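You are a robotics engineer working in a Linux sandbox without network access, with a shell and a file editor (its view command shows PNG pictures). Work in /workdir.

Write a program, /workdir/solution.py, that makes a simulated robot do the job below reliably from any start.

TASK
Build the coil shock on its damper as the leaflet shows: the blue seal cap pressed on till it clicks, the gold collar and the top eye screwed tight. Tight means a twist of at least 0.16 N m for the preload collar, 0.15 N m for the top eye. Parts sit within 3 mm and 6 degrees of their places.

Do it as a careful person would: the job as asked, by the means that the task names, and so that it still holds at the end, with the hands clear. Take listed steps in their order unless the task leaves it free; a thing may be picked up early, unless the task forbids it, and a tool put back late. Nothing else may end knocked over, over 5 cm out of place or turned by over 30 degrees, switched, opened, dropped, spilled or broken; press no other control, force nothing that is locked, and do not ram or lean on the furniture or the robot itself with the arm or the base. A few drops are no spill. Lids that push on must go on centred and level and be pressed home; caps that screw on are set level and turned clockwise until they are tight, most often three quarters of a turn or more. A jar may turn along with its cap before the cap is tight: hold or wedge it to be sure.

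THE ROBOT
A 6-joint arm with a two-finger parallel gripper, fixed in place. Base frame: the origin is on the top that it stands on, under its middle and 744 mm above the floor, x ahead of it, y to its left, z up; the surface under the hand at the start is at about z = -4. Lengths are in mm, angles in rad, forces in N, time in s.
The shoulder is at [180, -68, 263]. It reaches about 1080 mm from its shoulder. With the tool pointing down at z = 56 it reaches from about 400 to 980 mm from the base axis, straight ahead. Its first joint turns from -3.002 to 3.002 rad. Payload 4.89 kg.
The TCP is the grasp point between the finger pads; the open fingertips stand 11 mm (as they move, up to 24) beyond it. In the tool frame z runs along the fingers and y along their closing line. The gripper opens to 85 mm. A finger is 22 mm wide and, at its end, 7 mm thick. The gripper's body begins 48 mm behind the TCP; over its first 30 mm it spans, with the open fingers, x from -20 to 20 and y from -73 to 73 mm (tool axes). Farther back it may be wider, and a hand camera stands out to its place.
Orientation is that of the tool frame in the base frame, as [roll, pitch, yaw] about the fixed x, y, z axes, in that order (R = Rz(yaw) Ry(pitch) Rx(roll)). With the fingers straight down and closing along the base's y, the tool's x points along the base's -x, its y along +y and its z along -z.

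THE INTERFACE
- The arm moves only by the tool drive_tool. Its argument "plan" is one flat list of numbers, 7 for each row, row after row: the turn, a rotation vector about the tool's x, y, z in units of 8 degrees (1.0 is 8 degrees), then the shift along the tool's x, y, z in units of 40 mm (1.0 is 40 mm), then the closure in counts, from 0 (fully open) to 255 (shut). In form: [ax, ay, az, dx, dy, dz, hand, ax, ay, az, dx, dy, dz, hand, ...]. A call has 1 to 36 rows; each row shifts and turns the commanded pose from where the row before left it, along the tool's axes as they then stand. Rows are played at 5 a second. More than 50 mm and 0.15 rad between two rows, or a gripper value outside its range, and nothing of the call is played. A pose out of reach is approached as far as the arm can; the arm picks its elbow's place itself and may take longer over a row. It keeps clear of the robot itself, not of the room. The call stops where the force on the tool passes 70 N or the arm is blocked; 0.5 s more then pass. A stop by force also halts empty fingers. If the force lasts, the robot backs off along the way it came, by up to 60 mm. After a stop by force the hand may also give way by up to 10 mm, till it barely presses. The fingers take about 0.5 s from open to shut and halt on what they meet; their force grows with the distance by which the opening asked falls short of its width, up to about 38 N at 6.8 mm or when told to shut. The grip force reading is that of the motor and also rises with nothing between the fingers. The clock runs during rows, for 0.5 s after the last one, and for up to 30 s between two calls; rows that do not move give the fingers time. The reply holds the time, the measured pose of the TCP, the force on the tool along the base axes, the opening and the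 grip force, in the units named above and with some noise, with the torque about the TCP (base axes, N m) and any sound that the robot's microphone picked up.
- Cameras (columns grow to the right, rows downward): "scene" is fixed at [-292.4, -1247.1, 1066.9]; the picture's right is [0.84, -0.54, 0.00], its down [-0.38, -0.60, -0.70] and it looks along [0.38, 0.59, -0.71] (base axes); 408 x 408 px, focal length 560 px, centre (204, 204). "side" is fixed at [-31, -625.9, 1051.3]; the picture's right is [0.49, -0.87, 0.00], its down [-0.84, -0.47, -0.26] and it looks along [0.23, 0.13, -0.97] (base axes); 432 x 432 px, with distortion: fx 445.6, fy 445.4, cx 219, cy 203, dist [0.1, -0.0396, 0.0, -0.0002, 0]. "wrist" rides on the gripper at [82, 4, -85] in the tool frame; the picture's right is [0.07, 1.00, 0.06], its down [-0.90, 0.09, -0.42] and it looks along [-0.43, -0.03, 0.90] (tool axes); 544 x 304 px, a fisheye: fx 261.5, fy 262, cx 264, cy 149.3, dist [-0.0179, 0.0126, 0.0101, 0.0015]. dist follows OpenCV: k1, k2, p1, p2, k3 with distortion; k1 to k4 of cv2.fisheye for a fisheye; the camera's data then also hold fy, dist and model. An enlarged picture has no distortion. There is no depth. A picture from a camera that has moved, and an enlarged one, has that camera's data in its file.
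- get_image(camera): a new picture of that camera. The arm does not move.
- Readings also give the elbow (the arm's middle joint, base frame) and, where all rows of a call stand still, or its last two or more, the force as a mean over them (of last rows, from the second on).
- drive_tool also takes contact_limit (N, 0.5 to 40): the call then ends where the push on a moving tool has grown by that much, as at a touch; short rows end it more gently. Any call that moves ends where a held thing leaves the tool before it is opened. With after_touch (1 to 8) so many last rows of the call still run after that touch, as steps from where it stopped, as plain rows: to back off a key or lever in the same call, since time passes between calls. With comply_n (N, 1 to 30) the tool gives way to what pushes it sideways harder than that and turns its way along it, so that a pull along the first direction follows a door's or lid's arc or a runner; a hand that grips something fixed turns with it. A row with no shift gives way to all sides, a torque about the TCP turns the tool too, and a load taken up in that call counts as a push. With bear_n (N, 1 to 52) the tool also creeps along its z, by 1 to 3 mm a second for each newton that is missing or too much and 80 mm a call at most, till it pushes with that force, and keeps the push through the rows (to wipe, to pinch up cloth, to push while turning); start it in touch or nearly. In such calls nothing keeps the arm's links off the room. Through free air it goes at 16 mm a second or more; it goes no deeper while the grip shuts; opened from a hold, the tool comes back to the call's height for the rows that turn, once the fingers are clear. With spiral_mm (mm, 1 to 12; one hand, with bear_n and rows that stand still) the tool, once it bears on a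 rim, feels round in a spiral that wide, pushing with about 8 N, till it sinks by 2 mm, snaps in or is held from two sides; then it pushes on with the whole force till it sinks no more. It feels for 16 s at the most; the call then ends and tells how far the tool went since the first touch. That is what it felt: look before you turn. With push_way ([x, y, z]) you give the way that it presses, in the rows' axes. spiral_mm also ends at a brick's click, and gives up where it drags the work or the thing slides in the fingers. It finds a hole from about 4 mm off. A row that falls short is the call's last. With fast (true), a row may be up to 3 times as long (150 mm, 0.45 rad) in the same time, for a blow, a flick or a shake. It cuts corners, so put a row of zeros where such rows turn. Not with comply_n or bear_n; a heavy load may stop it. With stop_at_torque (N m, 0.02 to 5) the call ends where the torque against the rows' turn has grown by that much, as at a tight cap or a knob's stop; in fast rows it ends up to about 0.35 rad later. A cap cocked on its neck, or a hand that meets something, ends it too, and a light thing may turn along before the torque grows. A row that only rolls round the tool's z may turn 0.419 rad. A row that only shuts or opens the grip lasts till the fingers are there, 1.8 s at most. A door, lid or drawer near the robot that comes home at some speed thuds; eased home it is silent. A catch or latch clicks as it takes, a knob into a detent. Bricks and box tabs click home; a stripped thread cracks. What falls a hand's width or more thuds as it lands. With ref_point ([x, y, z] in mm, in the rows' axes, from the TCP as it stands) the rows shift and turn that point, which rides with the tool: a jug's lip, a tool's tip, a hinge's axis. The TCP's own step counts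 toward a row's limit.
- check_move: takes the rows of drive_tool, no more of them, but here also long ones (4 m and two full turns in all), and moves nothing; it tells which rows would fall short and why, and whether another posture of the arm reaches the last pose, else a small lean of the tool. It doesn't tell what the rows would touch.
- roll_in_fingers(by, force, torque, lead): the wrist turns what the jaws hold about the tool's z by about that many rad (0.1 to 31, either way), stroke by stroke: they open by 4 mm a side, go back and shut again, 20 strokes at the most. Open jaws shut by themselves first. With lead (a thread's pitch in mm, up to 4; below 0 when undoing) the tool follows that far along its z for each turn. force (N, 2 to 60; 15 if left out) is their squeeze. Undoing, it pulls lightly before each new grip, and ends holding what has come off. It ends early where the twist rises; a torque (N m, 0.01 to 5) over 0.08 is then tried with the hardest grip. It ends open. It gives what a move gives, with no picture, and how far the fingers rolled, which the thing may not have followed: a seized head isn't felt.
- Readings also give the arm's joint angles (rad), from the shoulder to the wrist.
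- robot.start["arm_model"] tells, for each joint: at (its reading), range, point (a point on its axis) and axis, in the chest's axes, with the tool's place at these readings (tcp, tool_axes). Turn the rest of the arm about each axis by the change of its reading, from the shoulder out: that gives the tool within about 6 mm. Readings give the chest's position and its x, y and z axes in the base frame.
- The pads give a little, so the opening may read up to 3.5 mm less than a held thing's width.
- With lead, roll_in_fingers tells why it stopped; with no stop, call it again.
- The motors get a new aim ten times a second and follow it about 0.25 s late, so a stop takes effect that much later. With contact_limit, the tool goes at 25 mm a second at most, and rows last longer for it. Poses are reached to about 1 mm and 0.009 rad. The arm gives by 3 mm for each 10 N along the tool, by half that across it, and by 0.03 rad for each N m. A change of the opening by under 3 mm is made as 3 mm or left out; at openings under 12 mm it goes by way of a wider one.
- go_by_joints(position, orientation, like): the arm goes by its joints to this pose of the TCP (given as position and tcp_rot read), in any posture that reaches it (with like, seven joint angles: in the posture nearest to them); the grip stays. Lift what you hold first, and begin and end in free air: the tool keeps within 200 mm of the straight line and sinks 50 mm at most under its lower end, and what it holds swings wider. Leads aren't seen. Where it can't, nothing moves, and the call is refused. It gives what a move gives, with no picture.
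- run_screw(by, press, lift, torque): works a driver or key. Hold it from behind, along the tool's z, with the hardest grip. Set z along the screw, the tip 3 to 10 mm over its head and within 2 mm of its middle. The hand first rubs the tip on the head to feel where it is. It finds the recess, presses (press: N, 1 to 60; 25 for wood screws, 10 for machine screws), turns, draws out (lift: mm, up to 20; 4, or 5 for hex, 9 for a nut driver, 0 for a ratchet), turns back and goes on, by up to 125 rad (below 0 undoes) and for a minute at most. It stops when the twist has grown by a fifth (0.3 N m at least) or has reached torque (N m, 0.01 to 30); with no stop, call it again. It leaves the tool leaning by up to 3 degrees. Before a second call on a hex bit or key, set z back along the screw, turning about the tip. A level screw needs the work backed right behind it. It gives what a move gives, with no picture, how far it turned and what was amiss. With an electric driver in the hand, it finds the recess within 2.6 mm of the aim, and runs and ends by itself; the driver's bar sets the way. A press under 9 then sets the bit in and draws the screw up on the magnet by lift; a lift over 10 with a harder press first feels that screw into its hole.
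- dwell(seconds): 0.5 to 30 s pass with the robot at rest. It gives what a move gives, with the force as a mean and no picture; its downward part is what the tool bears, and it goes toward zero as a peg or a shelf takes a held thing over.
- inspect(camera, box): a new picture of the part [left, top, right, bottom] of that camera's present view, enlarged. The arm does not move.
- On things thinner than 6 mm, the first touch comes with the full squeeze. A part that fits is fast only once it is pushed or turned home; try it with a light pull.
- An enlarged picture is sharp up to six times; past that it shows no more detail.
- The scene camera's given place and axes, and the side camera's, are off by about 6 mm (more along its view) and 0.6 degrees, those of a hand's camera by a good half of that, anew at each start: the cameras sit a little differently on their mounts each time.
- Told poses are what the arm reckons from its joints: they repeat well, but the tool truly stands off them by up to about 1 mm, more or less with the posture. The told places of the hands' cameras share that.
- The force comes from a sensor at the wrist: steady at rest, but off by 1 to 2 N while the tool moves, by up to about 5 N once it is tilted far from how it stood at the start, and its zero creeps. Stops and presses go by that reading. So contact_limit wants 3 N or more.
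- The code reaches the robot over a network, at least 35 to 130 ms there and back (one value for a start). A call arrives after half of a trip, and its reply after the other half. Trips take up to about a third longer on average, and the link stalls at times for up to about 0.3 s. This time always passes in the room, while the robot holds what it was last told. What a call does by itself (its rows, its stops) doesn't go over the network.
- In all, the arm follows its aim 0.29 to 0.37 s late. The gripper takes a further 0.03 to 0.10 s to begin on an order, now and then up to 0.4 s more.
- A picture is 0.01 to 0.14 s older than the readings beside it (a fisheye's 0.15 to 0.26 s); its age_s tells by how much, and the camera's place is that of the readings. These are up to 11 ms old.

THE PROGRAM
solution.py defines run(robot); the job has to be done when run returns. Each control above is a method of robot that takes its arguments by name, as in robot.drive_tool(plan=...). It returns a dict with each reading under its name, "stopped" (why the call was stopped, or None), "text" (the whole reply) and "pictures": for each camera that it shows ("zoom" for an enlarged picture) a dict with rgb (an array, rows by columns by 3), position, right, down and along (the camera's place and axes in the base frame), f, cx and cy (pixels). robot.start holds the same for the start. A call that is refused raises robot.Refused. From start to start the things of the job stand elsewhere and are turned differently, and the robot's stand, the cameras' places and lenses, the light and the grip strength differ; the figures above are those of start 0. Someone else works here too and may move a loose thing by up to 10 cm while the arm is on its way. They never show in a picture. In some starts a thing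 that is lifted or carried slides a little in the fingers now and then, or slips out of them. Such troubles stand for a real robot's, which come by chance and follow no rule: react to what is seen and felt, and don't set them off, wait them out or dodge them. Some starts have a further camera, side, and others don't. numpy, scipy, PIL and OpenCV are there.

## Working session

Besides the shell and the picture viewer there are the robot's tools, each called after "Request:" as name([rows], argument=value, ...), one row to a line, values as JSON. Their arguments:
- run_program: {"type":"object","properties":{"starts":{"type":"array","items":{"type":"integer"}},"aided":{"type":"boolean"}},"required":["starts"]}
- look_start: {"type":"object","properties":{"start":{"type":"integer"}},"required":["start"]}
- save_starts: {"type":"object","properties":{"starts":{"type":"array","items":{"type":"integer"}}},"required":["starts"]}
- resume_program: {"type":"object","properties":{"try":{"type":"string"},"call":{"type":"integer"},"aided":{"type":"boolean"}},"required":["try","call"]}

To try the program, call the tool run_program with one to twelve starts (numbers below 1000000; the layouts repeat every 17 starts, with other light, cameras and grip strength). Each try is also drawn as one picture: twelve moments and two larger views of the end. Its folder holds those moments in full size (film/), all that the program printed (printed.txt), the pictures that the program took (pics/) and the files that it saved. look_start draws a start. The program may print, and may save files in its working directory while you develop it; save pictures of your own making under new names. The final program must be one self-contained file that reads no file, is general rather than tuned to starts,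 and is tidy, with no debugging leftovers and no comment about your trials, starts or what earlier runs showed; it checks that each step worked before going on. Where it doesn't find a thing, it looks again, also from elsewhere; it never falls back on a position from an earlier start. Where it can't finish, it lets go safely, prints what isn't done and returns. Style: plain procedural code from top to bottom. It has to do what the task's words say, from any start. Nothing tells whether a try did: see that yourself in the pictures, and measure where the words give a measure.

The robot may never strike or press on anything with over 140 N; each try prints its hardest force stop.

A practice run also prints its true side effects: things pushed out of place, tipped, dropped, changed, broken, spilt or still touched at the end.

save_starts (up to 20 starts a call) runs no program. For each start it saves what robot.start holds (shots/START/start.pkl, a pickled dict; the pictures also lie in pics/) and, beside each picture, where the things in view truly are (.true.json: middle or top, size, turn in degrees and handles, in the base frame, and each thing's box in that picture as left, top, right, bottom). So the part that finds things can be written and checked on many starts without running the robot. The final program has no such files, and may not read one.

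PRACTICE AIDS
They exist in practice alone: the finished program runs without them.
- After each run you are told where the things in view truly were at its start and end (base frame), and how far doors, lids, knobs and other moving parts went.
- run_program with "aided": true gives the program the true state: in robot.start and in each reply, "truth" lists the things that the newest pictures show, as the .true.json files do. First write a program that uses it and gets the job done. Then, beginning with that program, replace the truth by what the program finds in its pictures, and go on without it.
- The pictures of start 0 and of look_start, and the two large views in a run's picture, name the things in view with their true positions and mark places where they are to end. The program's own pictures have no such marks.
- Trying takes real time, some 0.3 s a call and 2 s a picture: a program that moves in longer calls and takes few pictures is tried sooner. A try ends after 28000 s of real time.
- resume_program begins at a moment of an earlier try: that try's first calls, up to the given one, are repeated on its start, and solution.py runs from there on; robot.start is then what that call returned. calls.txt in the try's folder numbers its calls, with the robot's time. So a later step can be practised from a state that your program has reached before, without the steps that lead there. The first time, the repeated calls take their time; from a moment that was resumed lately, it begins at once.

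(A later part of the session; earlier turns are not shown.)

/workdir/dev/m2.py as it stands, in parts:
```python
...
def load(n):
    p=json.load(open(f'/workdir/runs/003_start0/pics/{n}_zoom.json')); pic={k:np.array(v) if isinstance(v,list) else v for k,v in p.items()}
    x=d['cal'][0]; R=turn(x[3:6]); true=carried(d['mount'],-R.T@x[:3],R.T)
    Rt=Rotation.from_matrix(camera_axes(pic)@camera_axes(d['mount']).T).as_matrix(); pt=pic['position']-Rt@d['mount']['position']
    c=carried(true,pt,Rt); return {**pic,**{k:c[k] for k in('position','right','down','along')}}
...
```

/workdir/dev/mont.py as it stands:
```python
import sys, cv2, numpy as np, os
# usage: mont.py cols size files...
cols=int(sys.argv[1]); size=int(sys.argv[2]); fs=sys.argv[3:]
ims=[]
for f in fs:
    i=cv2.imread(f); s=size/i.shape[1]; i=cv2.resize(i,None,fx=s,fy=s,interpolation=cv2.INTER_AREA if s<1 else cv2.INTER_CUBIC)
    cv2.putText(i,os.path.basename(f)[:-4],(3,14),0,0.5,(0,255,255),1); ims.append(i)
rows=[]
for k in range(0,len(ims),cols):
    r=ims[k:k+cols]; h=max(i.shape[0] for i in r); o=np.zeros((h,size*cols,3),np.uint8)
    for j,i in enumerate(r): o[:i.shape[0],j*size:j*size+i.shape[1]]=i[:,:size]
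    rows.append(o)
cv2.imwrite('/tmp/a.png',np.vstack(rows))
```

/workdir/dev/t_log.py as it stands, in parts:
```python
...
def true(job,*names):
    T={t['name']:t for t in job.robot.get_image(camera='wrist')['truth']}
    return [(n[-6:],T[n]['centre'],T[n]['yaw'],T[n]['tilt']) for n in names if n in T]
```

Request:
resume_program(try="026_start41", call=881, aided=true)

```text
start 41: the program ran to its end; ended at 1150 s after 50 calls; force stops 0; side effects: sh retainer is still touched; picture: runs/027_start41/film.png
truly, at the start (base frame, mm): shock damper middle [327.0, -380.0, 87.0], turned -125.0 degrees; thrust washer middle [449.0, -213.0, 14.0], turned -89.0 degrees; spring seat middle [474.0, -118.0, 4.0], turned -11.0 degrees; bump washer middle [375.0, -667.0, 14.0], turned 109.0 degrees; bump stop middle [319.0, -227.0, 9.0], turned -96.0 degrees; dust sleeve middle [334.0, -529.0, 32.0], turned -20.0 degrees; coil spring middle [342.0, -117.0, 42.0], turned -148.0 degrees; spring retainer middle [519.0, -600.0, 13.0], turned -105.0 degrees; rebound ring middle [396.0, -212.0, 4.0], turned -59.0 degrees; preload collar middle [474.0, -653.0, 6.0], turned 114.0 degrees; seal cap middle [343.0, -640.0, 5.0], turned -11.0 degrees; top eye middle [413.0, -582.0, 10.0], turned 72.0 degrees; collar board middle [427.0, -585.0, 3.0], turned -65.0 degrees
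truly, at the end (base frame, mm): shock damper middle [330.0, -375.0, 87.0], turned -127.0 degrees; thrust washer middle [330.0, -375.0, 73.0], turned -103.0 degrees; spring seat middle [330.0, -375.0, 79.0], turned 18.0 degrees; bump washer middle [330.0, -375.0, 111.0], turned -179.0 degrees; bump stop middle [330.0, -375.0, 121.0], turned -138.0 degrees; dust sleeve middle [330.0, -375.0, 116.0], turned -18.0 degrees; coil spring middle [330.0, -375.0, 120.0], turned -175.0 degrees; spring retainer middle [519.0, -599.0, 27.0], turned -105.0 degrees; rebound ring middle [396.0, -212.0, 4.0], turned -59.0 degrees; preload collar middle [330.0, -375.0, 67.0], turned -132.0 degrees; seal cap middle [330.0, -375.0, 105.0], turned -23.0 degrees; top eye middle [413.0, -582.0, 17.0], turned 73.0 degrees; collar board middle [427.0, -584.0, 11.0], turned -65.0 degrees; teal club shirt middle [602.0, -840.0, 25.0], its own corners (two of the hem, then the upper outer ends) [[656.0, -804.0, -9.0], [616.0, -860.0, -9.0], [496.0, -850.0, -8.0], [571.0, -806.0, -9.0]], the middle of its top edge [583.0, -822.0, 67.0], 17% lying open; shock leaflet middle [673.0, -259.0, 123.0], turned -75.0 degrees
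free (array([-0.6, -0.1,  2.4]), array([-0.1,  0.1,  0. ]))
closed [ 521.8 -603.1   33.5] (array([0. , 1.3, 3.9]), array([-0.2,  0. ,  0.1])) 49.9 [('tainer', [519.0, -600.0, 13.0], -105.0, 0), (' board', [427.0, -585.0, 3.0], -65.0, 0)]
[ 521.7 -603.    33.8] [ 0.6  0.7 -1.1] [-20.  -4.   6.] 49.9 
[ 521.7 -602.6   35.1] [ 0.3  1.1 -0.7] [-27.  -5.   7.] 49.9 [('tainer', [519.0, -600.0, 14.0], -105.0, 0), (' board', [427.0, -584.0, 4.0], -65.0, 0)]
[ 521.7 -602.5   36.1] [ 0.6  0.9 -1.1] [-23.  -1.   6.] 49.9 
[ 522.1 -602.6   38.4] [-1.1  1.1 -2. ] [-16. -10.   2.] 49.9 [('tainer', [520.0, -600.0, 18.0], -105.0, 0), (' board', [428.0, -584.0, 6.0], -65.0, 1)]
[ 521.9 -602.5   39.5] [ 1.2  0.6 -1.8] [-15.   4.   8.] 49.9 
[ 521.9 -602.4   40.6] [ 0.2  0.9 -2.2] [-16.  -3.   5.] 49.9 [('tainer', [520.0, -599.0, 20.0], -105.0, 1), (' board', [428.0, -584.0, 7.0], -65.0, 2)]
[ 521.8 -602.1   42.7] [ 0.2  0.8 -2. ] [-15.   1.   7.] 49.9 
[ 521.7 -601.9   44.1] [ 0.7  0.7 -2.2] [-15.   3.   7.] 49.9 [('tainer', [519.0, -599.0, 24.0], -105.0, 1), (' board', [427.0, -584.0, 9.0], -65.0, 2)]
[ 521.5 -602.    45.1] [ 0.5  1.1 -2. ] [-21.   2.   9.] 49.9 
[ 521.4 -601.8   47.4] [ 0.8  1.3 -2.2] [-21.  11.  11.] 49.9 [('tainer', [519.0, -599.0, 27.0], -105.0, 1), (' board', [427.0, -584.0, 11.0], -65.0, 3)]
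```

```bash
cd /workdir; R=runs/027_start41; ls $R $R/pics | head -40; python3 dev/mont.py 2 700 $R/side.jpg $(ls $R/pics/*wrist*png | tail -1); grep -h "" $R/log.txt | cut -c1-200; python3 - <<'E'
import json,glob
for s in range(17):
    T={}
    for k in (s,s+17):
      for f in glob.glob(f'shots/{k}/pics/*.true.json'):
        j=json.load(open(f)); j=j if isinstance(j,list) else j.get('things',j)
        d=[t for t in j if t['name']=='shock damper']
        if d:
          for t in j:
            if 'foot_top_z' in t: T[t['name']]=t['foot_top_z'][0]-d[0]['foot_top_z'][0]
    print(s,{n:z for n,z in T.items() if z>12})
E
```

```text
runs/027_start41:
calls.txt
f001.jpg
f002.jpg
film
film.png
log.txt
pics
printed.txt
side.jpg
solution.py

runs/027_start41/pics:
937_zoom.json
937_zoom.png
942_zoom.json
942_zoom.png
945_zoom.json
945_zoom.png
949_zoom.json
949_zoom.png
963_wrist.json
963_wrist.png
968_wrist.json
968_wrist.png
973_wrist.json
973_wrist.png
978_wrist.json
978_wrist.png
983_wrist.json
983_wrist.png
988_wrist.json
988_wrist.png
  1105 #5    examine  spring retainer [ 519.4 -600.1   12.5] {
  1109 #8     is spring retainer <[ 519.4 -599.3   11.7] ax[0.0, -0.0, 1.0] score=0.84 merit=0.98 f001>
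  1109 #8     mark  spring retainer [ 519.4 -599.3   11.7] .. -> None 
  1109 #8    } examine -> <[ 519.4 -599.3   11.7] ax[0.0, -0.0, 1.0] score=0.84 merit=0.98 f001> TRUE [519.0, -600.0, 13.0] yaw -105.0 tilt 0
  1111 #9    pick_up  spring retainer <[ 519.4 -599.3   11.7] ax[0.0, -0.0, 1.0] score=0.84 merit=0.98 f001> {
  1115 #11    hover  spring retainer <[ 519.4 -599.3   11.7] ax[0.0, -0.0, 1.0] score=0.84 merit=0.98 f001> -> [.. -1.72 0.38] head -1 lean 22 gap 84.9
  1115 #12    fit pick_up <[ 520.  -600.4   11.8] ax[0.0, -0.0, 1.0] score=0.76 f002>
  1150 #50   } pick_up -> <[-4.5  0.  20.5] ax[0.38, 0.0, -0.93]> head -1 lean 22 gap 49.9
0 {'thrust washer': 20.0, 'spring seat': 16.0, 'bump washer': 20.0}
1 {'thrust washer': 23.0, 'spring seat': 19.0, 'bump washer': 23.0}
2 {'thrust washer': 23.0, 'bump washer': 23.0, 'preload collar': 18.0}
3 {'thrust washer': 21.0, 'spring seat': 17.0, 'bump washer': 21.0}
4 {'spring seat': 16.0, 'bump washer': 20.0}
5 {'thrust washer': 22.0, 'bump washer': 22.0, 'spring retainer': 18.0}
6 {'thrust washer': 21.0, 'spring seat': 17.0, 'bump washer': 21.0}
7 {'thrust washer': 23.0, 'bump washer': 23.0, 'spring retainer': 18.0}
8 {'thrust washer': 21.0, 'spring seat': 17.0, 'bump washer': 21.0}
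9 {'thrust washer': 20.0, 'bump washer': 20.0, 'preload collar': 16.0}
10 {'thrust washer': 21.0, 'bump washer': 21.0, 'preload collar': 17.0}
11 {'thrust washer': 22.0, 'spring seat': 18.0, 'bump washer': 22.0}
12 {'thrust washer': 22.0, 'bump washer': 22.0, 'preload collar': 18.0}
13 {'thrust washer': 22.0, 'spring seat': 18.0, 'bump washer': 22.0}
14 {'thrust washer': 20.0, 'bump washer': 20.0, 'preload collar': 17.0}
15 {'thrust washer': 20.0, 'spring seat': 17.0, 'bump washer': 20.0}
16 {'thrust washer': 20.0, 'spring seat': 16.0, 'bump washer': 20.0}
```

View /tmp/a.png

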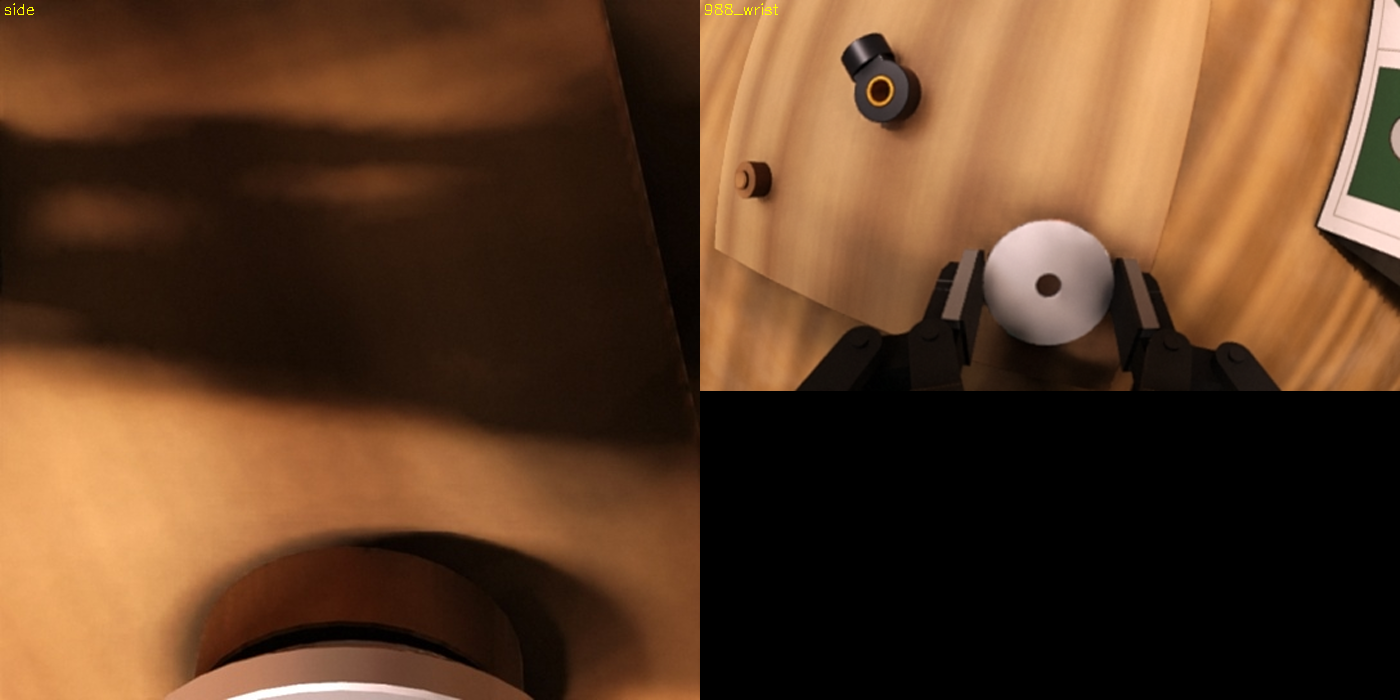

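```bash
cd /workdir && ls dev runs && wc -l dev/p*.py && cat dev/mk.sh && cat dev/p0_head.py dev/p1_arm.py
```

```text
dev:
base0.py
lib.py
m1.py
m2.py
m3.py
m4.py
m5.py
m6.py
mk.sh
mont.py
p0_head.py
p1_arm.py
p2_cam.py
p3_fit.py
p4_survey.py
p5_measure.py
p5_z_search.py
p6_pick.py
p7_build.py
t_a.py
t_b.py
t_collect.py
t_common.py
t_fine.py
t_log.py
truth.py
v1.py
v2.py
v3.py
v4.py
v5.py
v6.py
v7.py
v8.py
v9.py

runs:
002_start0
003_start0
004_start0
005_start0
007_start0
008_start0
008_start3
008_start4
008_start5
008_start6
008_start8
009_start0
010_start0
011_start0
012_start0
013_start0
014_start0
015_start0
016_start0
017_start0
018_start0
019_start0
020_start0
021_start0
022_start0
023_start0
024_start0
025_start19
025_start21
025_start22
025_start25
025_start27
025_start30
025_start31
025_start32
026_start35
026_start36
026_start41
027_start41
  126 dev/p0_head.py
  242 dev/p1_arm.py
   94 dev/p2_cam.py
  166 dev/p3_fit.py
  110 dev/p4_survey.py
  170 dev/p5_measure.py
  120 dev/p5_z_search.py
  119 dev/p6_pick.py
  279 dev/p7_build.py
 1426 total
#!/bin/sh
cd /workdir; cat dev/p[0-9]_*.py "$@" > solution.py; python3 -c "import ast;ast.parse(open('/workdir/solution.py').read())"; wc -l solution.py
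"""Builds the coil shock on its damper, part by part, in the leaflet's order.

Lengths are in mm, angles in rad, forces in N. Sizes of the work are nominal
and are multiplied by the scale that is measured on the damper.
"""
from itertools import product
from types import SimpleNamespace

import cv2
import numpy as np
from scipy.ndimage import uniform_filter1d
from scipy.spatial.transform import Rotation

UP = np.array([0.0, 0.0, 1.0])
DEG = np.pi / 180
ROD_TOP, HEAD_TOP, BOARD = 185.0, 109.5, 9.0
OPEN_BY, HOVER = 13.0, 50.0
LEAFLET_WIDTH = 420.0
AREAS = [((-330, -120, 120, 330), (-120, 110)), ((440, 220, 0, -220, -440), (-260, -20, 200))]
SOFT = ["unseen", "stand", "clutter", "pegs"]
TIGHT = 0.3


class Stuck(Exception):
    """A step that cannot be done as things stand."""


class Dropped(Stuck):
    """The part has left the fingers."""


# ---------------------------------------------------------------- geometry

def unit(v):
    return v / np.linalg.norm(v, axis=-1, keepdims=True)


def wrap(angle):
    return (angle + np.pi) % (2 * np.pi) - np.pi


def turn(rotvec):
    return Rotation.from_rotvec(rotvec).as_matrix()


def level(heading):
    return np.array([np.cos(heading), np.sin(heading), 0.0])


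def hand_axes(heading, lean):
    """Tool axes with the fingers leaning from straight down toward the heading, camera on top."""
    x = np.cos(lean) * level(heading) + np.sin(lean) * UP
    z = np.sin(lean) * level(heading) - np.cos(lean) * UP
    return np.stack([x, np.cross(z, x), z], 1)


# ---------------------------------------------------------------- the work

def lathe(*tubes):
    """A shape of tubes round its z axis, each as (bore radius, lower radius, upper radius, from z, to z)."""
    return SimpleNamespace(pieces=[(tubes, np.zeros(3), np.eye(3))] if tubes else [], coil=None, lines=[])


def coil_shape():
    shape = lathe()
    shape.coil = (20.85, 2.8, [-3.5, -2.66, 2.66, 3.5], [-37.5, -33.0, 33.0, 37.5])
    return shape


def eye_shape():
    shape = lathe((4.4, 10.2, 10.2, -23.1, -12.3))
    shape.pieces.append(([(5.95, 12.25, 12.25, -7.1, 7.1), (4.5, 5.95, 5.95, -7.45, 7.45)],
                         np.zeros(3), turn([0, np.pi / 2, 0])))
    return shape


def describe(name, colour, shape, radius, ends, hold, leans, rest, ledges, reversible=False):
    """ends: lowest and highest z. hold: radius and z at which the pads take it. leans: the hand's leans
    against its axis in degrees, best first. rest: height of its origin on the finished shock.
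    ledges: heights on the damper at which its lower end may catch."""
    return SimpleNamespace(name=name, colour=colour, shape=shape, radius=radius, ends=ends, hold=hold,
                           leans=np.array(leans) * DEG, rest=rest, ledges=ledges, reversible=reversible,
                           size=np.hypot(radius, ends[0]), thread=0.0, pitch=0.0)


# Ranges of hue in degrees, saturation and brightness.
STEEL, BLACK = [(-60, 300), (0, 0.3), (0.2, 1)], [(-60, 300), (0, 1), (0, 0.27)]
RED, ORANGE = [(-25, 15), (0.35, 1), (0.12, 1)], [(8, 32), (0.65, 1), (0.25, 1)]
YELLOW, BLUE = [(30, 65), (0.5, 1), (0.25, 1)], [(195, 260), (0.2, 1), (0.1, 1)]
GREEN = [(70, 195), (0.1, 1), (0.1, 1)]

DEEP, SHALLOW = (54, 47, 40, 34), (22, 12, 32, 54, 44, 0)
PARTS = [
    describe("preload collar", YELLOW, lathe((15.04, 24.45, 24.45, -5.4, 5.4)),
             24.7, (-5.4, 5.4), (24.5, 0), (58, 63), 72.7, [102], True),
    describe("thrust washer", STEEL, lathe((14.27, 23.6, 23.6, -1, 1)),
             23.8, (-1, 1), (23, 0), DEEP, 79.1, [102], True),
    describe("spring seat", STEEL, lathe((14.3, 23.75, 23.75, -4.4, -1.5), (14.3, 17, 17, -1.5, 4.4)),
             23.8, (-4.4, 4.4), (16.5, 1.7), DEEP, 84.5, [102]),
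    describe("seal cap", BLUE, lathe((11.1, 13.7, 13.7, -4.95, 1.5), (5.4, 13.7, 13.7, 1.5, 4.95)),
             13.9, (-4.95, 4.95), (13.4, 0.5), DEEP, 108.3, [157]),
    describe("bump washer", STEEL, lathe((5.6, 12.15, 12.15, -1, 1)),
             12.4, (-1, 1), (12, 0), DEEP, 114.3, [163.6], True),
    describe("bump stop", ORANGE,
             lathe((5.26, 12.6, 12.8, -8.9, -3.5), (5.26, 12.8, 11, -3.5, 1), (5.26, 11.55, 10.45, 1, 8.9)),
             13, (-8.9, 8.9), (12.5, 0), DEEP, 124.3, [185, 163.6]),
    describe("dust sleeve", BLACK, lathe((14.7, 16.9, 16.9, -30.7, 30.7)),
             17, (-30.7, 30.7), (16.5, 15), SHALLOW, 119.3, [132, 113.5], True),
    describe("coil spring", YELLOW, coil_shape(),
             24, (-40.4, 40.4), (23.5, 20), SHALLOW, 123.3, [150], True),
    describe("spring retainer", STEEL, lathe((4.48, 17, 17, -4.4, 0.8), (4.48, 23.6, 23.6, 0.8, 4.4)),
             23.8, (-4.4, 4.4), (23, 2.6), SHALLOW, 163.3, [185]),
    describe("rebound ring", RED, lathe((4.28, 13.66, 13.66, -4.4, 4.4)),
             13.9, (-4.4, 4.4), (13.6, 0.5), SHALLOW, 172.3, [185], True),
    describe("top eye", BLACK, eye_shape(),
             12.4, (-23.1, 12.3), (12.3, 0), (60, 70, 50, 80, 90, -50, -40, -60), 199.8, []),
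]
COLLAR, THRUST_WASHER, SEAT, CAP, BUMP_WASHER, BUMP_STOP, SLEEVE, SPRING, RETAINER, RING, EYE = PARTS
COLLAR.thread, COLLAR.pitch = 7.8, 1.5
EYE.thread, EYE.pitch = 3.9, 1.25

TIP_TUBES = [(0, 3.95, 3.02, 183.3, ROD_TOP), (0, 3.95, 3.95, 163.6, 183.3)]
ROD_TIP = lathe(*TIP_TUBES)
DAMPER = lathe(*TIP_TUBES, (0, 4.95, 4.95, HEAD_TOP, 163.6), (0, 10.95, 9.85, 107.8, HEAD_TOP),
               (0, 10.95, 10.95, 103.6, 107.8), (0, 13.9, 12.55, 101.4, 103.6), (0, 13.9, 13.9, 74, 101.4))


# ---------------------------------------------------------------- the arm and the room it needs

def read_arm(start):
    """Link lengths and offsets of the arm, from its model."""
    model = start["arm_model"]
    at = np.array(model["point"]) + start["chest position"]
    axis = np.array(model["axis"])
    tcp = np.array(model["tcp"]) + start["chest position"]
    side = (at - at[0]) @ axis[1]
    flat = at - np.outer(side, axis[1])
    return SimpleNamespace(
        base=at[0], side=side[5], elbow_side=side[3],
        upper=np.linalg.norm(flat[3] - flat[1]), fore=np.linalg.norm(flat[4] - flat[3]),
        wrist=(at[5] - at[6]) @ axis[5], tool=(tcp - at[5]) @ axis[6])


def inward(job, point):
    """Heading from a point toward the arm's base."""
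    way = job.arm.base - point
    return np.arctan2(way[1], way[0])


def arm_balls(arm, p, R):
    """Balls (x, y, z, radius) that cover the links at a tool pose; None if it is out of reach."""
    centre = p - arm.tool * R[:, 2]
    out = centre - arm.base
    if np.hypot(*out[:2]) < arm.side + 60:
        return None
    swing = np.arctan2(out[1], out[0]) - np.arcsin(arm.side / np.hypot(*out[:2]))
    hinge = level(swing + np.pi / 2)
    across = np.cross(hinge, R[:, 2])
    if np.linalg.norm(across) < 0.25 or unit(across) @ R[:, 0] < np.cos(2.95):
        return None
    knuckle = centre + arm.wrist * unit(across)
    span = knuckle - arm.side * hinge - arm.base
    reach = np.linalg.norm(span)
    if not 140 < reach < arm.upper + arm.fore - 12:
        return None
    bend = np.arccos((arm.upper ** 2 + reach ** 2 - arm.fore ** 2) / (2 * arm.upper * reach))
    elbow = arm.base + turn(-bend * hinge) @ span * arm.upper / reach + arm.elbow_side * hinge
    end = arm.base + span + arm.elbow_side * hinge
    links = [(elbow, end, 48, 10), (end - 20 * hinge, knuckle, 52, 4), (knuckle, centre, 52, 3),
             (centre - 15 * R[:, 2], p - 140 * R[:, 2], 46, 4)]
    return np.vstack([np.linspace([*a, r], [*b, r], n) for a, b, r, n in links])


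def tip_reach(gap):
    """How far the fingertips stand beyond the TCP: the fingers swing on links."""
    return np.sqrt(57.0 ** 2 - (gap / 2 - 5.5) ** 2) - 32.7


def hand_balls(job, gap):
    """Balls (x, y, z, radius) in the tool frame that cover fingers, body and camera."""
    tip, half = tip_reach(gap), gap / 2
    balls = [[0, 0, z, 40] for z in (-95, -120)]
    for s in (-1, 1):
        balls += [[x, s * (half + y * (7 + back / 5)), tip - back, 0]
                  for x in (-11, -4, 4, 11) for y in (0, 1) for back in (0, 7, 15, 25, 37)]
        for x in (-8, 8):
            balls += list(np.linspace([x, s * (half + 10), tip - 50, 11], [x, s * (54 + gap / 12), -68, 13], 3))
        balls += [[0, s * 18, -68, 22], [0, s * 45, -90, 20]]
    camera = job.mount["position"] - 14 * job.mount["along"]
    return np.vstack([balls, [*camera, 24], np.linspace([*camera, 14], [35, 0, -125, 14], 4)])


def clearance(job, balls, skip=()):
    """Least distance of the balls from the leaflet and from the upright cylinders round things."""
    xy, z, radius = balls[:, :2], balls[:, 2], balls[:, 3]
    least = np.inf
    posts = [post for name, group in job.posts.items() if name not in skip for post in group]
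    if posts:
        posts = np.array(posts)
        aside = np.linalg.norm(xy[:, None] - posts[:, :2], axis=2) - posts[:, 2]
        above = z[:, None] - posts[:, 3]
        apart = np.hypot(np.maximum(aside, 0), np.maximum(above, 0)) + np.minimum(np.maximum(aside, above), 0)
        least = (apart - radius[:, None]).min()
    if job.leaflet:
        foot, back = job.leaflet
        ahead, height = (foot - xy) @ back, z - job.table
        beside = np.abs((xy - foot) @ [-back[1], back[0]]) - LEAFLET_WIDTH / 2
        apart = np.maximum.reduce([0.87 * ahead + 0.5 * height, beside, height - 275])
        least = min(least, (np.minimum(apart, ahead + 200) - radius).min() - 12)
    return least


def room(job, p, R, gap, skip=()):
    """Clearance of the arm, the hand and its load at a pose; below zero where it cannot stand."""
    links = arm_balls(job.arm, p, R)
    if links is None:
        return -np.inf
    hand = np.vstack([hand_balls(job, gap), *job.load])
    hand[:, :3] = p + hand[:, :3] @ R.T
    balls = np.vstack([links, hand])
    bulky = balls[:len(balls) - len(job.load)]
    bulky = bulky[bulky[:, 3] > 0]
    return min(clearance(job, balls, skip), (bulky[:, 2] - bulky[:, 3]).min() - job.table - 12)


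# ---------------------------------------------------------------- moving

def note(job, reply):
    job.reply = reply
    job.p = np.array(reply["position"], float)
    job.R = Rotation.from_euler("xyz", reply["tcp_rot"]).as_matrix()
    job.gap = reply["finger_gap"]
    return reply


def plan_through(job, poses):
    """The flat list of rows that leads from the present pose through the poses."""
    plan, p0, R0 = [], job.p, job.R
    for p, R in poses:
        plan += [*Rotation.from_matrix(R0.T @ R).as_rotvec() / (8 * DEG), *(p - p0) @ R0 / 40, job.closure]
        p0, R0 = p, R
    return [float(v) for v in plan]


def play(job, poses, **options):
    """Drives through the poses; true if the tool was not stopped on the way."""
    for i in range(0, len(poses), 36):
        reply = note(job, job.robot.drive_tool(plan=plan_through(job, poses[i:i + 36]), **options))
        if job.load and "left the tool" in str(reply["stopped"]):
            raise Dropped("the part left the fingers")
        if reply["stopped"] or "out of reach" in reply["text"]:
            return False
    return True


def line(p0, p1, R, step):
    count = max(1, int(np.ceil(np.linalg.norm(p1 - p0) / step)))
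    return [(p, R) for p in np.linspace(p0, p1, count + 1)[1:]]


def to_polar(job, p, R):
    """Bearing and distance from the base, height, and heading, roll and lean against that bearing."""
    out = p - job.arm.base
    bearing = np.arctan2(out[1], out[0])
    heading, roll, lean = Rotation.from_matrix(R @ np.diag([1, -1, -1])).as_euler("ZXY")
    return np.array([bearing, np.hypot(*out[:2]), p[2], wrap(heading - bearing - np.pi), roll, -lean])


def from_polar(job, polar):
    bearing, distance, z, heading, roll, lean = polar
    p = job.arm.base * [1, 1, 0] + distance * level(bearing) + z * UP
    R = Rotation.from_euler("ZXY", [heading + bearing + np.pi, roll, -lean]).as_matrix()
    return p, R @ np.diag([1, -1, -1])


def sweep(job, stations):
    """Poses, one row apart, through stations in polar form."""
    poses = []
    for a, b in zip(stations, stations[1:]):
        d = b - a
        length = np.linalg.norm([d[0] * max(a[1], b[1]), d[1], d[2]])
        angle = np.linalg.norm([d[0] + d[3], d[4], d[5]])
        count = int(np.ceil(max(length / 35, angle / 0.115) - 0.01))
        poses += [from_polar(job, polar) for polar in np.linspace(a, b, count + 1)[1:]]
    return poses


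def shortfall(job, poses):
    """What the robot says keeps it from following the poses; empty if nothing does."""
    picks = np.unique(np.linspace(0, len(poses) - 1, 36).round().astype(int))
    try:
        return job.robot.check_move(plan=plan_through(job, [poses[i] for i in picks])).get("would fall short", "")
    except job.robot.Refused as refusal:
        return str(refusal)


def find_route(job, p, R, then=()):
    """A free way to a pose, from which the poses `then` are in reach too; None if there is none."""
    a, b = to_polar(job, job.p, job.R), to_polar(job, p, R)
    here, there = room(job, job.p, job.R, job.gap), room(job, p, R, job.gap)
    if not np.isfinite(there):
        return None
    need = min(15, there - 2, here - 2 if np.isfinite(here) else 0)
    routes = [[a, b]]
    for height in job.table + np.array([130, 240, 330]):
        over = [np.r_[s[:2], max(s[2], height), s[3:]] for s in (a, b)]
        routes += [[a, *over, b], [a, np.r_[b[0], a[1:]], over[1], b], [a, over[0], np.r_[a[0], over[1][1:]], over[1], b]]
    for lift, height in ((60, 250), (120, 260), (0, 260), (120, 340), (220, 340)):
        top = job.table + height
        over = [np.r_[s[:2], max(s[2], min(s[2] + lift, top)), s[3:]] for s in (a, b)]
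        hubs = [np.r_[s[0], 580, top, s[3], 0, np.clip(s[5], 0, 0.35)] for s in (a, b)]
        routes += [[a, over[0], *hubs, over[1], b], [a, over[0], hubs[1], over[1], b]]
    for stations in routes:
        poses = sweep(job, stations) or [(p, R)]
        if all(room(job, *pose, job.gap) >= need for pose in poses):
            trouble = shortfall(job, poses + list(then))
            if not trouble:
                return poses
            if "no clear posture" in trouble:
                break
    return None


def go_to(job, p, R, then=()):
    """Travels to a pose; false, with nothing moved, if there is no way."""
    route = find_route(job, p, R, then)
    if route and not play(job, route + route[-1:]):
        raise Stuck("the arm was stopped on its way")
    return bool(route)


def set_gap(job, gap):
    job.closure = float(np.clip(255 - 3.0 * gap, 0, 255))
    play(job, [(job.p, job.R)] * 2)


def shift(job, by, step=20, **options):
    """Moves the tool straight by a vector; true if it went all the way."""
    return play(job, line(job.p, job.p + by, job.R, step), **options)


def rise(job, height):
    """Goes straight up till the tool is at least a height above the table."""
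    if job.p[2] < job.table + height:
        shift(job, (job.table + height - job.p[2]) * UP, 30)


def trim(job, point, target, R):
    """Brings a point of the tool frame onto a target by short steps, as the joints stick a little."""
    for attempt in range(6):
        miss = target - job.p - job.R @ point
        twist = Rotation.from_matrix(R @ job.R.T).as_rotvec()
        if np.hypot(*miss[:2]) < 0.25 + 0.05 * attempt and abs(miss[2]) < 0.8 and np.linalg.norm(twist) < 0.012:
            return
        gain = 1.0 if np.linalg.norm(miss) > 1.5 else 0.6
        twist *= np.linalg.norm(twist) > 0.008
        count = int(max(np.linalg.norm(miss) / 20, np.linalg.norm(twist) / 0.1)) + 1
        axes = [turn(twist * k / count) @ job.R for k in range(1, count + 1)]
        poses = [(target - miss + gain * miss * (k + 1) / count - A @ point, A) for k, A in enumerate(axes)]
        if not play(job, poses + poses[-1:]):
            raise Stuck("the hand was stopped while lining up")


def feel(job):
    """Mean force and torque on the tool at rest."""
    reply = note(job, job.robot.dwell(seconds=0.5))
    return np.array(reply["force"]), np.array(reply["torque"])
```

```bash
cd /workdir && cat dev/p6_pick.py dev/p7_build.py
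```

```text
# ---------------------------------------------------------------- picking up

def pad_point(down, gap, depth):
    """The point midway across the pads, in the tool frame, that is `depth` above their lowest corner."""
    lean = np.arctan2(abs(down[0]), down[2]) + 1e-6
    sin, cos = np.sin(lean), np.cos(lean)
    ahead = (min(depth * cos / sin, (22 - depth * sin) / cos) - min(depth * sin / cos, 14)) / 2
    x = -11 + depth * sin + ahead * cos
    return np.array([x if down[0] <= 0 else -x, 0, tip_reach(gap) - depth * cos + ahead * sin])


def grip_pose(job, part, found, spin, lean):
    """Tool pose and width for taking a loose part, with the hand spun and leaned against its axis."""
    R = found.axes @ hand_axes(spin, lean)
    width = 2 * job.scale * part.hold[0]
    target = found.centre + job.scale * part.hold[1] * found.axes[:, 2]
    if abs(found.axes[2, 2]) > 0.7:
        down = -np.sign(found.axes[2, 2]) * found.axes[:, 2]
        under = -1.5 if part is SEAT else part.ends[0]
        free = job.scale * (part.hold[1] - under)
        if part is not SEAT:
            free = max(free, target[2] - job.table - BOARD - 2 - width * abs(R[2, 1]) / 2)
    else:
        down = -UP
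        free = job.scale * part.radius
        if part is EYE and abs(np.sin(spin)) < 0.5:
            free = job.scale * 7.1
        elif part is EYE:
            width = job.scale * 14.9
    depth = min(free - 0.8, 4.0 if part.ends[1] < 2 else 6.0 if part.ends[1] < 6 else 11.0)
    return target - R @ pad_point(down @ R, width, depth), R, width


def lowest_fingertip(p, R, gap):
    return min((p + R @ [x, y, tip_reach(gap)])[2] for x in (-11, 11) for y in (-gap / 2 - 7, gap / 2 + 7))


def grip_choices(job, part, found, skip):
    """Ways to take a loose part that leave room for the hand, best first, as (end, spin, lean)."""
    upright = found.axes[2, 2] > 0.7
    ends = [np.eye(3)] + [np.diag([1, -1, -1])] * (part.reversible and not upright)
    choices = []
    for end in ends:
        seen = SimpleNamespace(centre=found.centre, axes=found.axes @ end)
        level_spin = np.arctan2(seen.axes[2, 1], seen.axes[2, 0])
        spins = np.arange(4) * np.pi / 2 if part is EYE else level_spin + np.arange(24) * np.pi / 12
        leans = part.leans if upright or part is EYE else np.array([57, 65, 50, 75, 85]) * DEG
        for (rank, lean), spin in product(enumerate(leans), spins):
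            p, R, width = grip_pose(job, part, seen, spin, lean)
            if R[2, 2] > -0.3 or abs(R[2, 1]) > 0.4 or lowest_fingertip(p, R, width) < job.table - 1.5:
                continue
            space = min(room(job, p + lift * UP, R, gap, [part.name, *skip])
                        for lift, gap in ((0, width), (0, width + OPEN_BY), (HOVER, width + OPEN_BY)))
            if space > 1.5:
                cost = 0.6 * rank + 12 / min(space, 15) + 0.4 * abs(to_polar(job, p, R)[3]) + 12 * abs(R[2, 1])
                choices.append((cost + sum(3 * (R[:, 1] @ way) ** 4 for way in job.missed), end, spin, lean))
    return [choice[1:] for choice in sorted(choices, key=lambda choice: choice[0])]


def hover(job, part, found):
    """Brings the open hand over a loose part; gives the part's axes and the hand's spin and lean against them."""
    for skip in ([], SOFT):
        for end, spin, lean in grip_choices(job, part, found, skip):
            p, R, _ = grip_pose(job, part, SimpleNamespace(centre=found.centre, axes=found.axes @ end), spin, lean)
            if go_to(job, p + HOVER * UP, R, [(p - 3 * UP, R)]):
                return found.axes @ end, spin, lean
    raise Stuck(f"there is no room to take the {part.name}")


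def set_load(job, part, held):
    points = held.centre + job.scale * np.outer(np.linspace(*part.ends, 3), held.axes[:, 2])
    job.load = [[*point, job.scale * part.radius] for point in points]


def pick_up(job, part, seen):
    """Takes a loose part; gives its centre and axes in the tool frame."""
    axes, spin, lean = hover(job, part, seen)
    pic = picture(job, seen.centre, job.scale * part.size + 10)
    near = locate([pic], part.shape, [(seen.centre, axes)], job.scale, 5, [2, 2, 2, 0, 0, 0, 0])
    if near.score < 0.3 or np.linalg.norm(near.centre - seen.centre) > 8:
        job.missed.append(job.R[:, 1])
        raise Stuck(f"the {part.name} is not where it was")
    sway = 0.05 if axes[2, 2] < 0.999 else 0
    both = fit([seen.picture, pic], part.shape, near.centre, axes, job.scale, [2, 2, 2, sway, sway, sway, 0])
    found = fit([pic], part.shape, both.centre, both.axes, job.scale, [2, 2, 0, 0, 0, 0, 0], blur=6)
    p, R, width = grip_pose(job, part, found, spin, lean)

    job.missed.append(R[:, 1])
    set_gap(job, width + OPEN_BY)
    trim(job, np.zeros(3), p + HOVER * UP, R)
    if shift(job, (6 - HOVER) * UP, 5, contact_limit=5):
        trim(job, np.zeros(3), p + 4 * UP, R)
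        shift(job, (p[2] - job.p[2]) * UP, 2, contact_limit=4)
    if job.p[2] > p[2] + 2:
        raise Stuck(f"the fingers met something above the {part.name}")
    set_gap(job, width - (3.5 if part is BUMP_STOP else 9))
    if not width - 6 < job.gap < width + 3:
        raise Stuck(f"the fingers missed the {part.name}")
    job.missed.pop()

    held = SimpleNamespace(centre=(found.centre - job.p) @ job.R * [1, 0, 1], axes=job.R.T @ found.axes)
    job.taken_at = job.p, job.R
    set_load(job, part, held)
    del job.posts[part.name]
    if found.centre[2] + job.scale * part.ends[0] > job.table + BOARD + 4:
        job.posts["pegs"].append([*found.centre[:2], 0.8 * job.scale * part.radius, found.centre[2] + 2])
    shift(job, 12 * UP, 4)
    shift(job, (HOVER - 12) * UP)
    return held


def put_back(job):
    """Sets the held part down where it was taken."""
    p, R = job.taken_at
    if go_to(job, p + HOVER * UP, R):
        shift(job, -HOVER * UP, 3, contact_limit=3)
    else:
        raise Stuck("there is no way back with the part")


# ---------------------------------------------------------------- building

def upright(held, heading):
    """Tool axes that hold a part's axis upright."""
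    axis = held.axes[:, 2]
    R = hand_axes(heading, np.arctan2(axis[0], -axis[2]))
    return turn(np.cross(R @ axis, UP)) @ R


def hand_heading(job):
    return np.arctan2(job.R[0, 1], -job.R[1, 1])


def headings_from(job, first):
    """Headings toward the damper, beginning at an angle in degrees from the one toward the arm's base."""
    return inward(job, job.damper) + np.array(sorted(range(-120, 121, 15), key=lambda a: abs(a - first))) * DEG


def height_of(job, point):
    """Nominal height on the damper of a point of the tool frame."""
    return (job.p + job.R @ point - job.damper)[2] / job.scale


def lower_end(job, part, held):
    return held.centre + job.scale * part.ends[0] * held.axes[:, 2]


def carry_to_rod(job, part, held, side):
    """Brings a held part upright to just short of the rod's tip, where the camera sees the tip past it."""
    radius, length = job.scale * part.radius, job.scale * np.ptp(part.ends)
    for heading in headings_from(job, side):
        R = upright(held, heading)
        end = on_damper(job, part.rest) - R @ held.centre
        job.load = []
        free = room(job, end, R, job.gap + OPEN_BY, ["stack", "rod"]) > 8
        set_load(job, part, held)
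        camera = R @ (job.mount["position"] - held.centre)
        shadow = (radius - camera @ level(heading)) * (length + 25) / (camera[2] - job.scale * part.ends[1])
        beside = on_damper(job, ROD_TOP) + 14 * UP - (radius + max(18, 7 + shadow)) * level(heading)
        if free and go_to(job, beside - R @ lower_end(job, part, held), R, [(end, R)]):
            return
    raise Stuck(f"there is no way to the damper with the {part.name}")


def sink(job, point, height, step, limit=3):
    """Lowers a point of the tool frame to a nominal height; false if the tool touched something first."""
    drop = (height_of(job, point) - height) * job.scale
    return drop < 0 or shift(job, -drop * UP, step, contact_limit=limit)


def bear_down(job, force, rows, **options):
    play(job, [(job.p, job.R)] * rows, bear_n=force, push_way=(-UP @ job.R).tolist(), **options)


def lower_onto_rod(job, part, held):
    """Threads a held part onto the rod and lowers it over each ledge; true if it has got to its seat or thread."""
    R, end = upright(held, hand_heading(job)), lower_end(job, part, held)
    seat = part.rest + part.ends[0] + part.thread
    trim(job, end, on_damper(job, ROD_TOP + 8), R)
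    for ledge in (*part.ledges, seat + 2):
        if height_of(job, end) > ledge + 2 and sink(job, end, ledge + 4, 4, 5):
            trim(job, end, on_damper(job, ledge + 2.5), R)
        for attempt in range(3):
            if sink(job, end, ledge - 4, 0.6) or height_of(job, end) < seat + (2 if part is EYE else 4.5):
                break
            bear_down(job, 4 + 2 * attempt, 2, spiral_mm=2 + attempt)
        else:
            return False
    return True


def let_go(job):
    """Opens the fingers and draws the hand back from the damper."""
    job.load = []
    set_gap(job, job.gap + OPEN_BY)
    shift(job, 10 * UP - 70 * job.R[:, 2])


def swing(job, angle, pitch=0.0):
    """Poses that turn the hand round the damper's axis by an angle, or by as much of it as there is room for."""
    poses = []
    for a in np.linspace(0, angle, int(abs(angle) / (0.088 if angle < 0 else 0.12)) + 2)[1:]:
        spin = turn(a * UP)
        pose = job.damper + spin @ (job.p - job.damper) + pitch * a / (2 * np.pi) * UP, spin @ job.R
        if room(job, *pose, job.gap, ["stack", "rod"]) < 6:
            break
        poses.append(pose)
    while poses and shortfall(job, poses):
        del poses[-2:]
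    return poses


def twist(job, part, angle, pitch):
    """Turns the gripped part clockwise; false if it resisted on the way.

    The torque reading of a leaning hand drifts as it goes round, so that turns in short stretches.
    """
    poses = swing(job, -angle, pitch)
    rows, limit = (36, 0.2) if job.R[2, 2] < -0.99 else (7, 0.28)
    return all(play(job, poses[i:i + rows], stop_at_torque=limit) for i in range(0, len(poses), rows))


def put_on(job, part, held):
    """Puts a held part on the damper; one with a thread is started on it."""
    for side in (75, 45, 90, 60) if part.thread else (0, 45, -45, 15):
        carry_to_rod(job, part, held, side)
        held = sight_held(job, part, held)
        if not sight_rod(job):
            near = find_stand(job, job.damper)[0]
            if near is not None and np.linalg.norm(near - job.damper) > 8:
                mark_damper(job, near)
        elif lower_onto_rod(job, part, held):
            if part.thread:
                twist(job, part, 1.2 * np.pi, 2 * part.pitch)
            return let_go(job)
        elif not shift(job, (ROD_TOP + 15 - height_of(job, lower_end(job, part, held))) * job.scale * UP, 4, contact_limit=8):
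            return let_go(job)
    raise Stuck(f"the {part.name} does not go onto the damper")


def reach_in(job, point, height, lean, headings):
    """Brings a point of the tool frame onto the damper's axis, with a finger either side of it."""
    for heading in headings:
        R = hand_axes(heading, lean)
        p = on_damper(job, height) - R @ point
        if room(job, p, R, job.gap, ["stack", "rod"]) > 8 and go_to(job, p + 10 * UP - 80 * R[:, 2], R, [(p, R)]):
            if not shift(job, p - job.p, 5, contact_limit=6):
                raise Stuck("the fingers met something at the damper")
            return trim(job, point, on_damper(job, height), R)
    raise Stuck("there is no room for the hand at the damper")


def press_home(job, part, forces):
    """Presses on top of a part with a fingertip each side of the rod; true if it clicked."""
    gap = job.scale * 2 * part.shape.pieces[0][0][-1][0] + 3
    corner, top = np.array([-11, 0, tip_reach(gap)]), part.rest + part.ends[1]
    set_gap(job, gap + 16)
    reach_in(job, corner, top + 12, 40 * DEG, headings_from(job, 0))
    set_gap(job, gap)
    sink(job, corner, top - 3, 1)
    for force in forces:
        bear_down(job, force, 4)
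        if job.reply.get("heard"):
            break
    clicked = bool(job.reply.get("heard"))
    shift(job, 20 * UP, 5)
    let_go(job)
    return clicked


def twist_felt(job):
    """The torque on the hand round the damper's axis, in N m."""
    force, torque = feel(job)
    return (torque + np.cross(job.p - job.damper, force) / 1000)[2]


def wring(job, width):
    """Grips anew and turns by small steps; true once the part resists as a tight one does. It ends open."""
    set_gap(job, width + OPEN_BY)
    zero, tight = twist_felt(job), False
    set_gap(job, width - 10)
    for _ in range(20):
        poses = swing(job, -1.5 * DEG)
        play(job, poses)
        tight = twist_felt(job) - zero > TIGHT
        if tight or not poses:
            break
    set_gap(job, width + OPEN_BY)
    return tight


def screw_tight(job, part, seen):
    """Screws a part that sits on its thread down till it is tight: the collar from the side, the eye from above."""
    width, lean = 2 * job.scale * part.hold[0], part.leans[0] * (part is COLLAR)
    point, height = pad_point(-UP @ hand_axes(0, lean), width, 6.5), seen.height
    headings, stroke = headings_from(job, 75), 1.3 * np.pi
    if part is EYE:
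        bore, first = np.arctan2(seen.axes[1, 0], seen.axes[0, 0]), inward(job, job.damper)
        headings, stroke = [first + (bore - first) % np.pi], np.pi
    set_gap(job, width + OPEN_BY)
    reach_in(job, point, height, lean, headings)
    for _ in range(40):
        if part is COLLAR:
            play(job, swing(job, stroke))
            pic = picture(job, on_damper(job, 100), 40)
            pic["covers"] = [(part.shape, on_damper(job, height))]
            damper = locate([pic], DAMPER, [(job.damper, np.eye(3))], job.scale, 5, [2, 2, 0, 0, 0, 0, 0])
            if damper.score > 0.45:
                mark_damper(job, damper.centre)
            seen = fit_on_damper(job, part, pic, height + np.arange(-2, 2.1))
            height = seen.height if seen else height
        trim(job, point, on_damper(job, height), hand_axes(hand_heading(job), lean))
        set_gap(job, width - 10)
        if not width - 6 < job.gap < width + 4:
            raise Stuck(f"the fingers missed the {part.name} on the damper")
        begun = hand_heading(job)
        if not twist(job, part, stroke, part.pitch) and wring(job, width):
            return let_go(job)
        set_gap(job, width + OPEN_BY)
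        turned = (begun - hand_heading(job) + 0.1) % (2 * np.pi) - 0.1
        height = max(part.rest, height - part.pitch * turned / (2 * np.pi))
        if part is EYE:
            play(job, swing(job, stroke))
    raise Stuck(f"the {part.name} does not get tight")


def fasten(job, part, seen):
    """Screws or presses home a part that is on the damper, where it needs that, and checks where it sits."""
    if part.thread:
        screw_tight(job, part, seen)
        seen = sight_on_damper(job, part)
    elif part is CAP:
        if not press_home(job, part, (12, 20, 28, 36, 44, 52)):
            raise Stuck("the seal cap did not click")
        seen = sight_on_damper(job, part)
    if not seen or seen.height > part.rest + 2.5:
        raise Stuck(f"the {part.name} is not on its seat")


def at_damper(job):
    return np.linalg.norm((job.p - job.damper)[:2]) < 35


def free_hand(job, part, trouble):
    """Leaves the hand empty and in the open after a step has failed."""
    if isinstance(trouble, Dropped):
        job.places[part.name] = job.p * [1, 1, 0] + (job.table + 15) * UP
    elif job.load and not (at_damper(job) and height_of(job, job.load[0][:3]) < ROD_TOP - 3):
        put_back(job)
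    job.load = []
    if at_damper(job):
        let_go(job)
    elif job.reply["grasp_force"] > 3:
        set_gap(job, job.gap + OPEN_BY)
    shift(job, HOVER * UP)


def install(job, part):
    """Fetches a part, puts it on and fastens it, and starts over where a step fails."""
    job.missed, maybe_on = [], False
    for attempt in range(6, 0, -1):
        try:
            set_gap(job, 85)
            seen = maybe_on and sight_on_damper(job, part)
            if not seen:
                maybe_on = False
                put_on(job, part, pick_up(job, part, find_part(job, part)))
                maybe_on = True
                set_gap(job, 85)
                seen = sight_on_damper(job, part)
            if not seen:
                raise Stuck(f"the {part.name} is not on the damper")
            fasten(job, part, seen)
            job.done.append(part)
            return mark_damper(job, job.damper)
        except (Stuck, job.robot.Refused) as trouble:
            print(f"{part.name}: {trouble}")
            maybe_on = maybe_on or at_damper(job)
            free_hand(job, part, trouble)
            if attempt == 1:
                raise


def run(robot):
    job = SimpleNamespace(robot=robot, arm=read_arm(robot.start), closure=0.0, load=[], done=[],
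                          table=-4.0, scale=1.1, leaflet=None, places={}, posts={"pegs": []})
    note(job, robot.start)
    job.mount = job.told_mount = carried(robot.start["pictures"]["wrist"], -job.R.T @ job.p, job.R.T)
    try:
        find_damper(job)
        survey(job)
        for part in PARTS:
            install(job, part)
        print("The coil shock is built.")
    except (Stuck, robot.Refused) as trouble:
        print(f"Stopped: {trouble}. Not done: {', '.join(part.name for part in PARTS[len(job.done):])}.")
    rise(job, 300)
```

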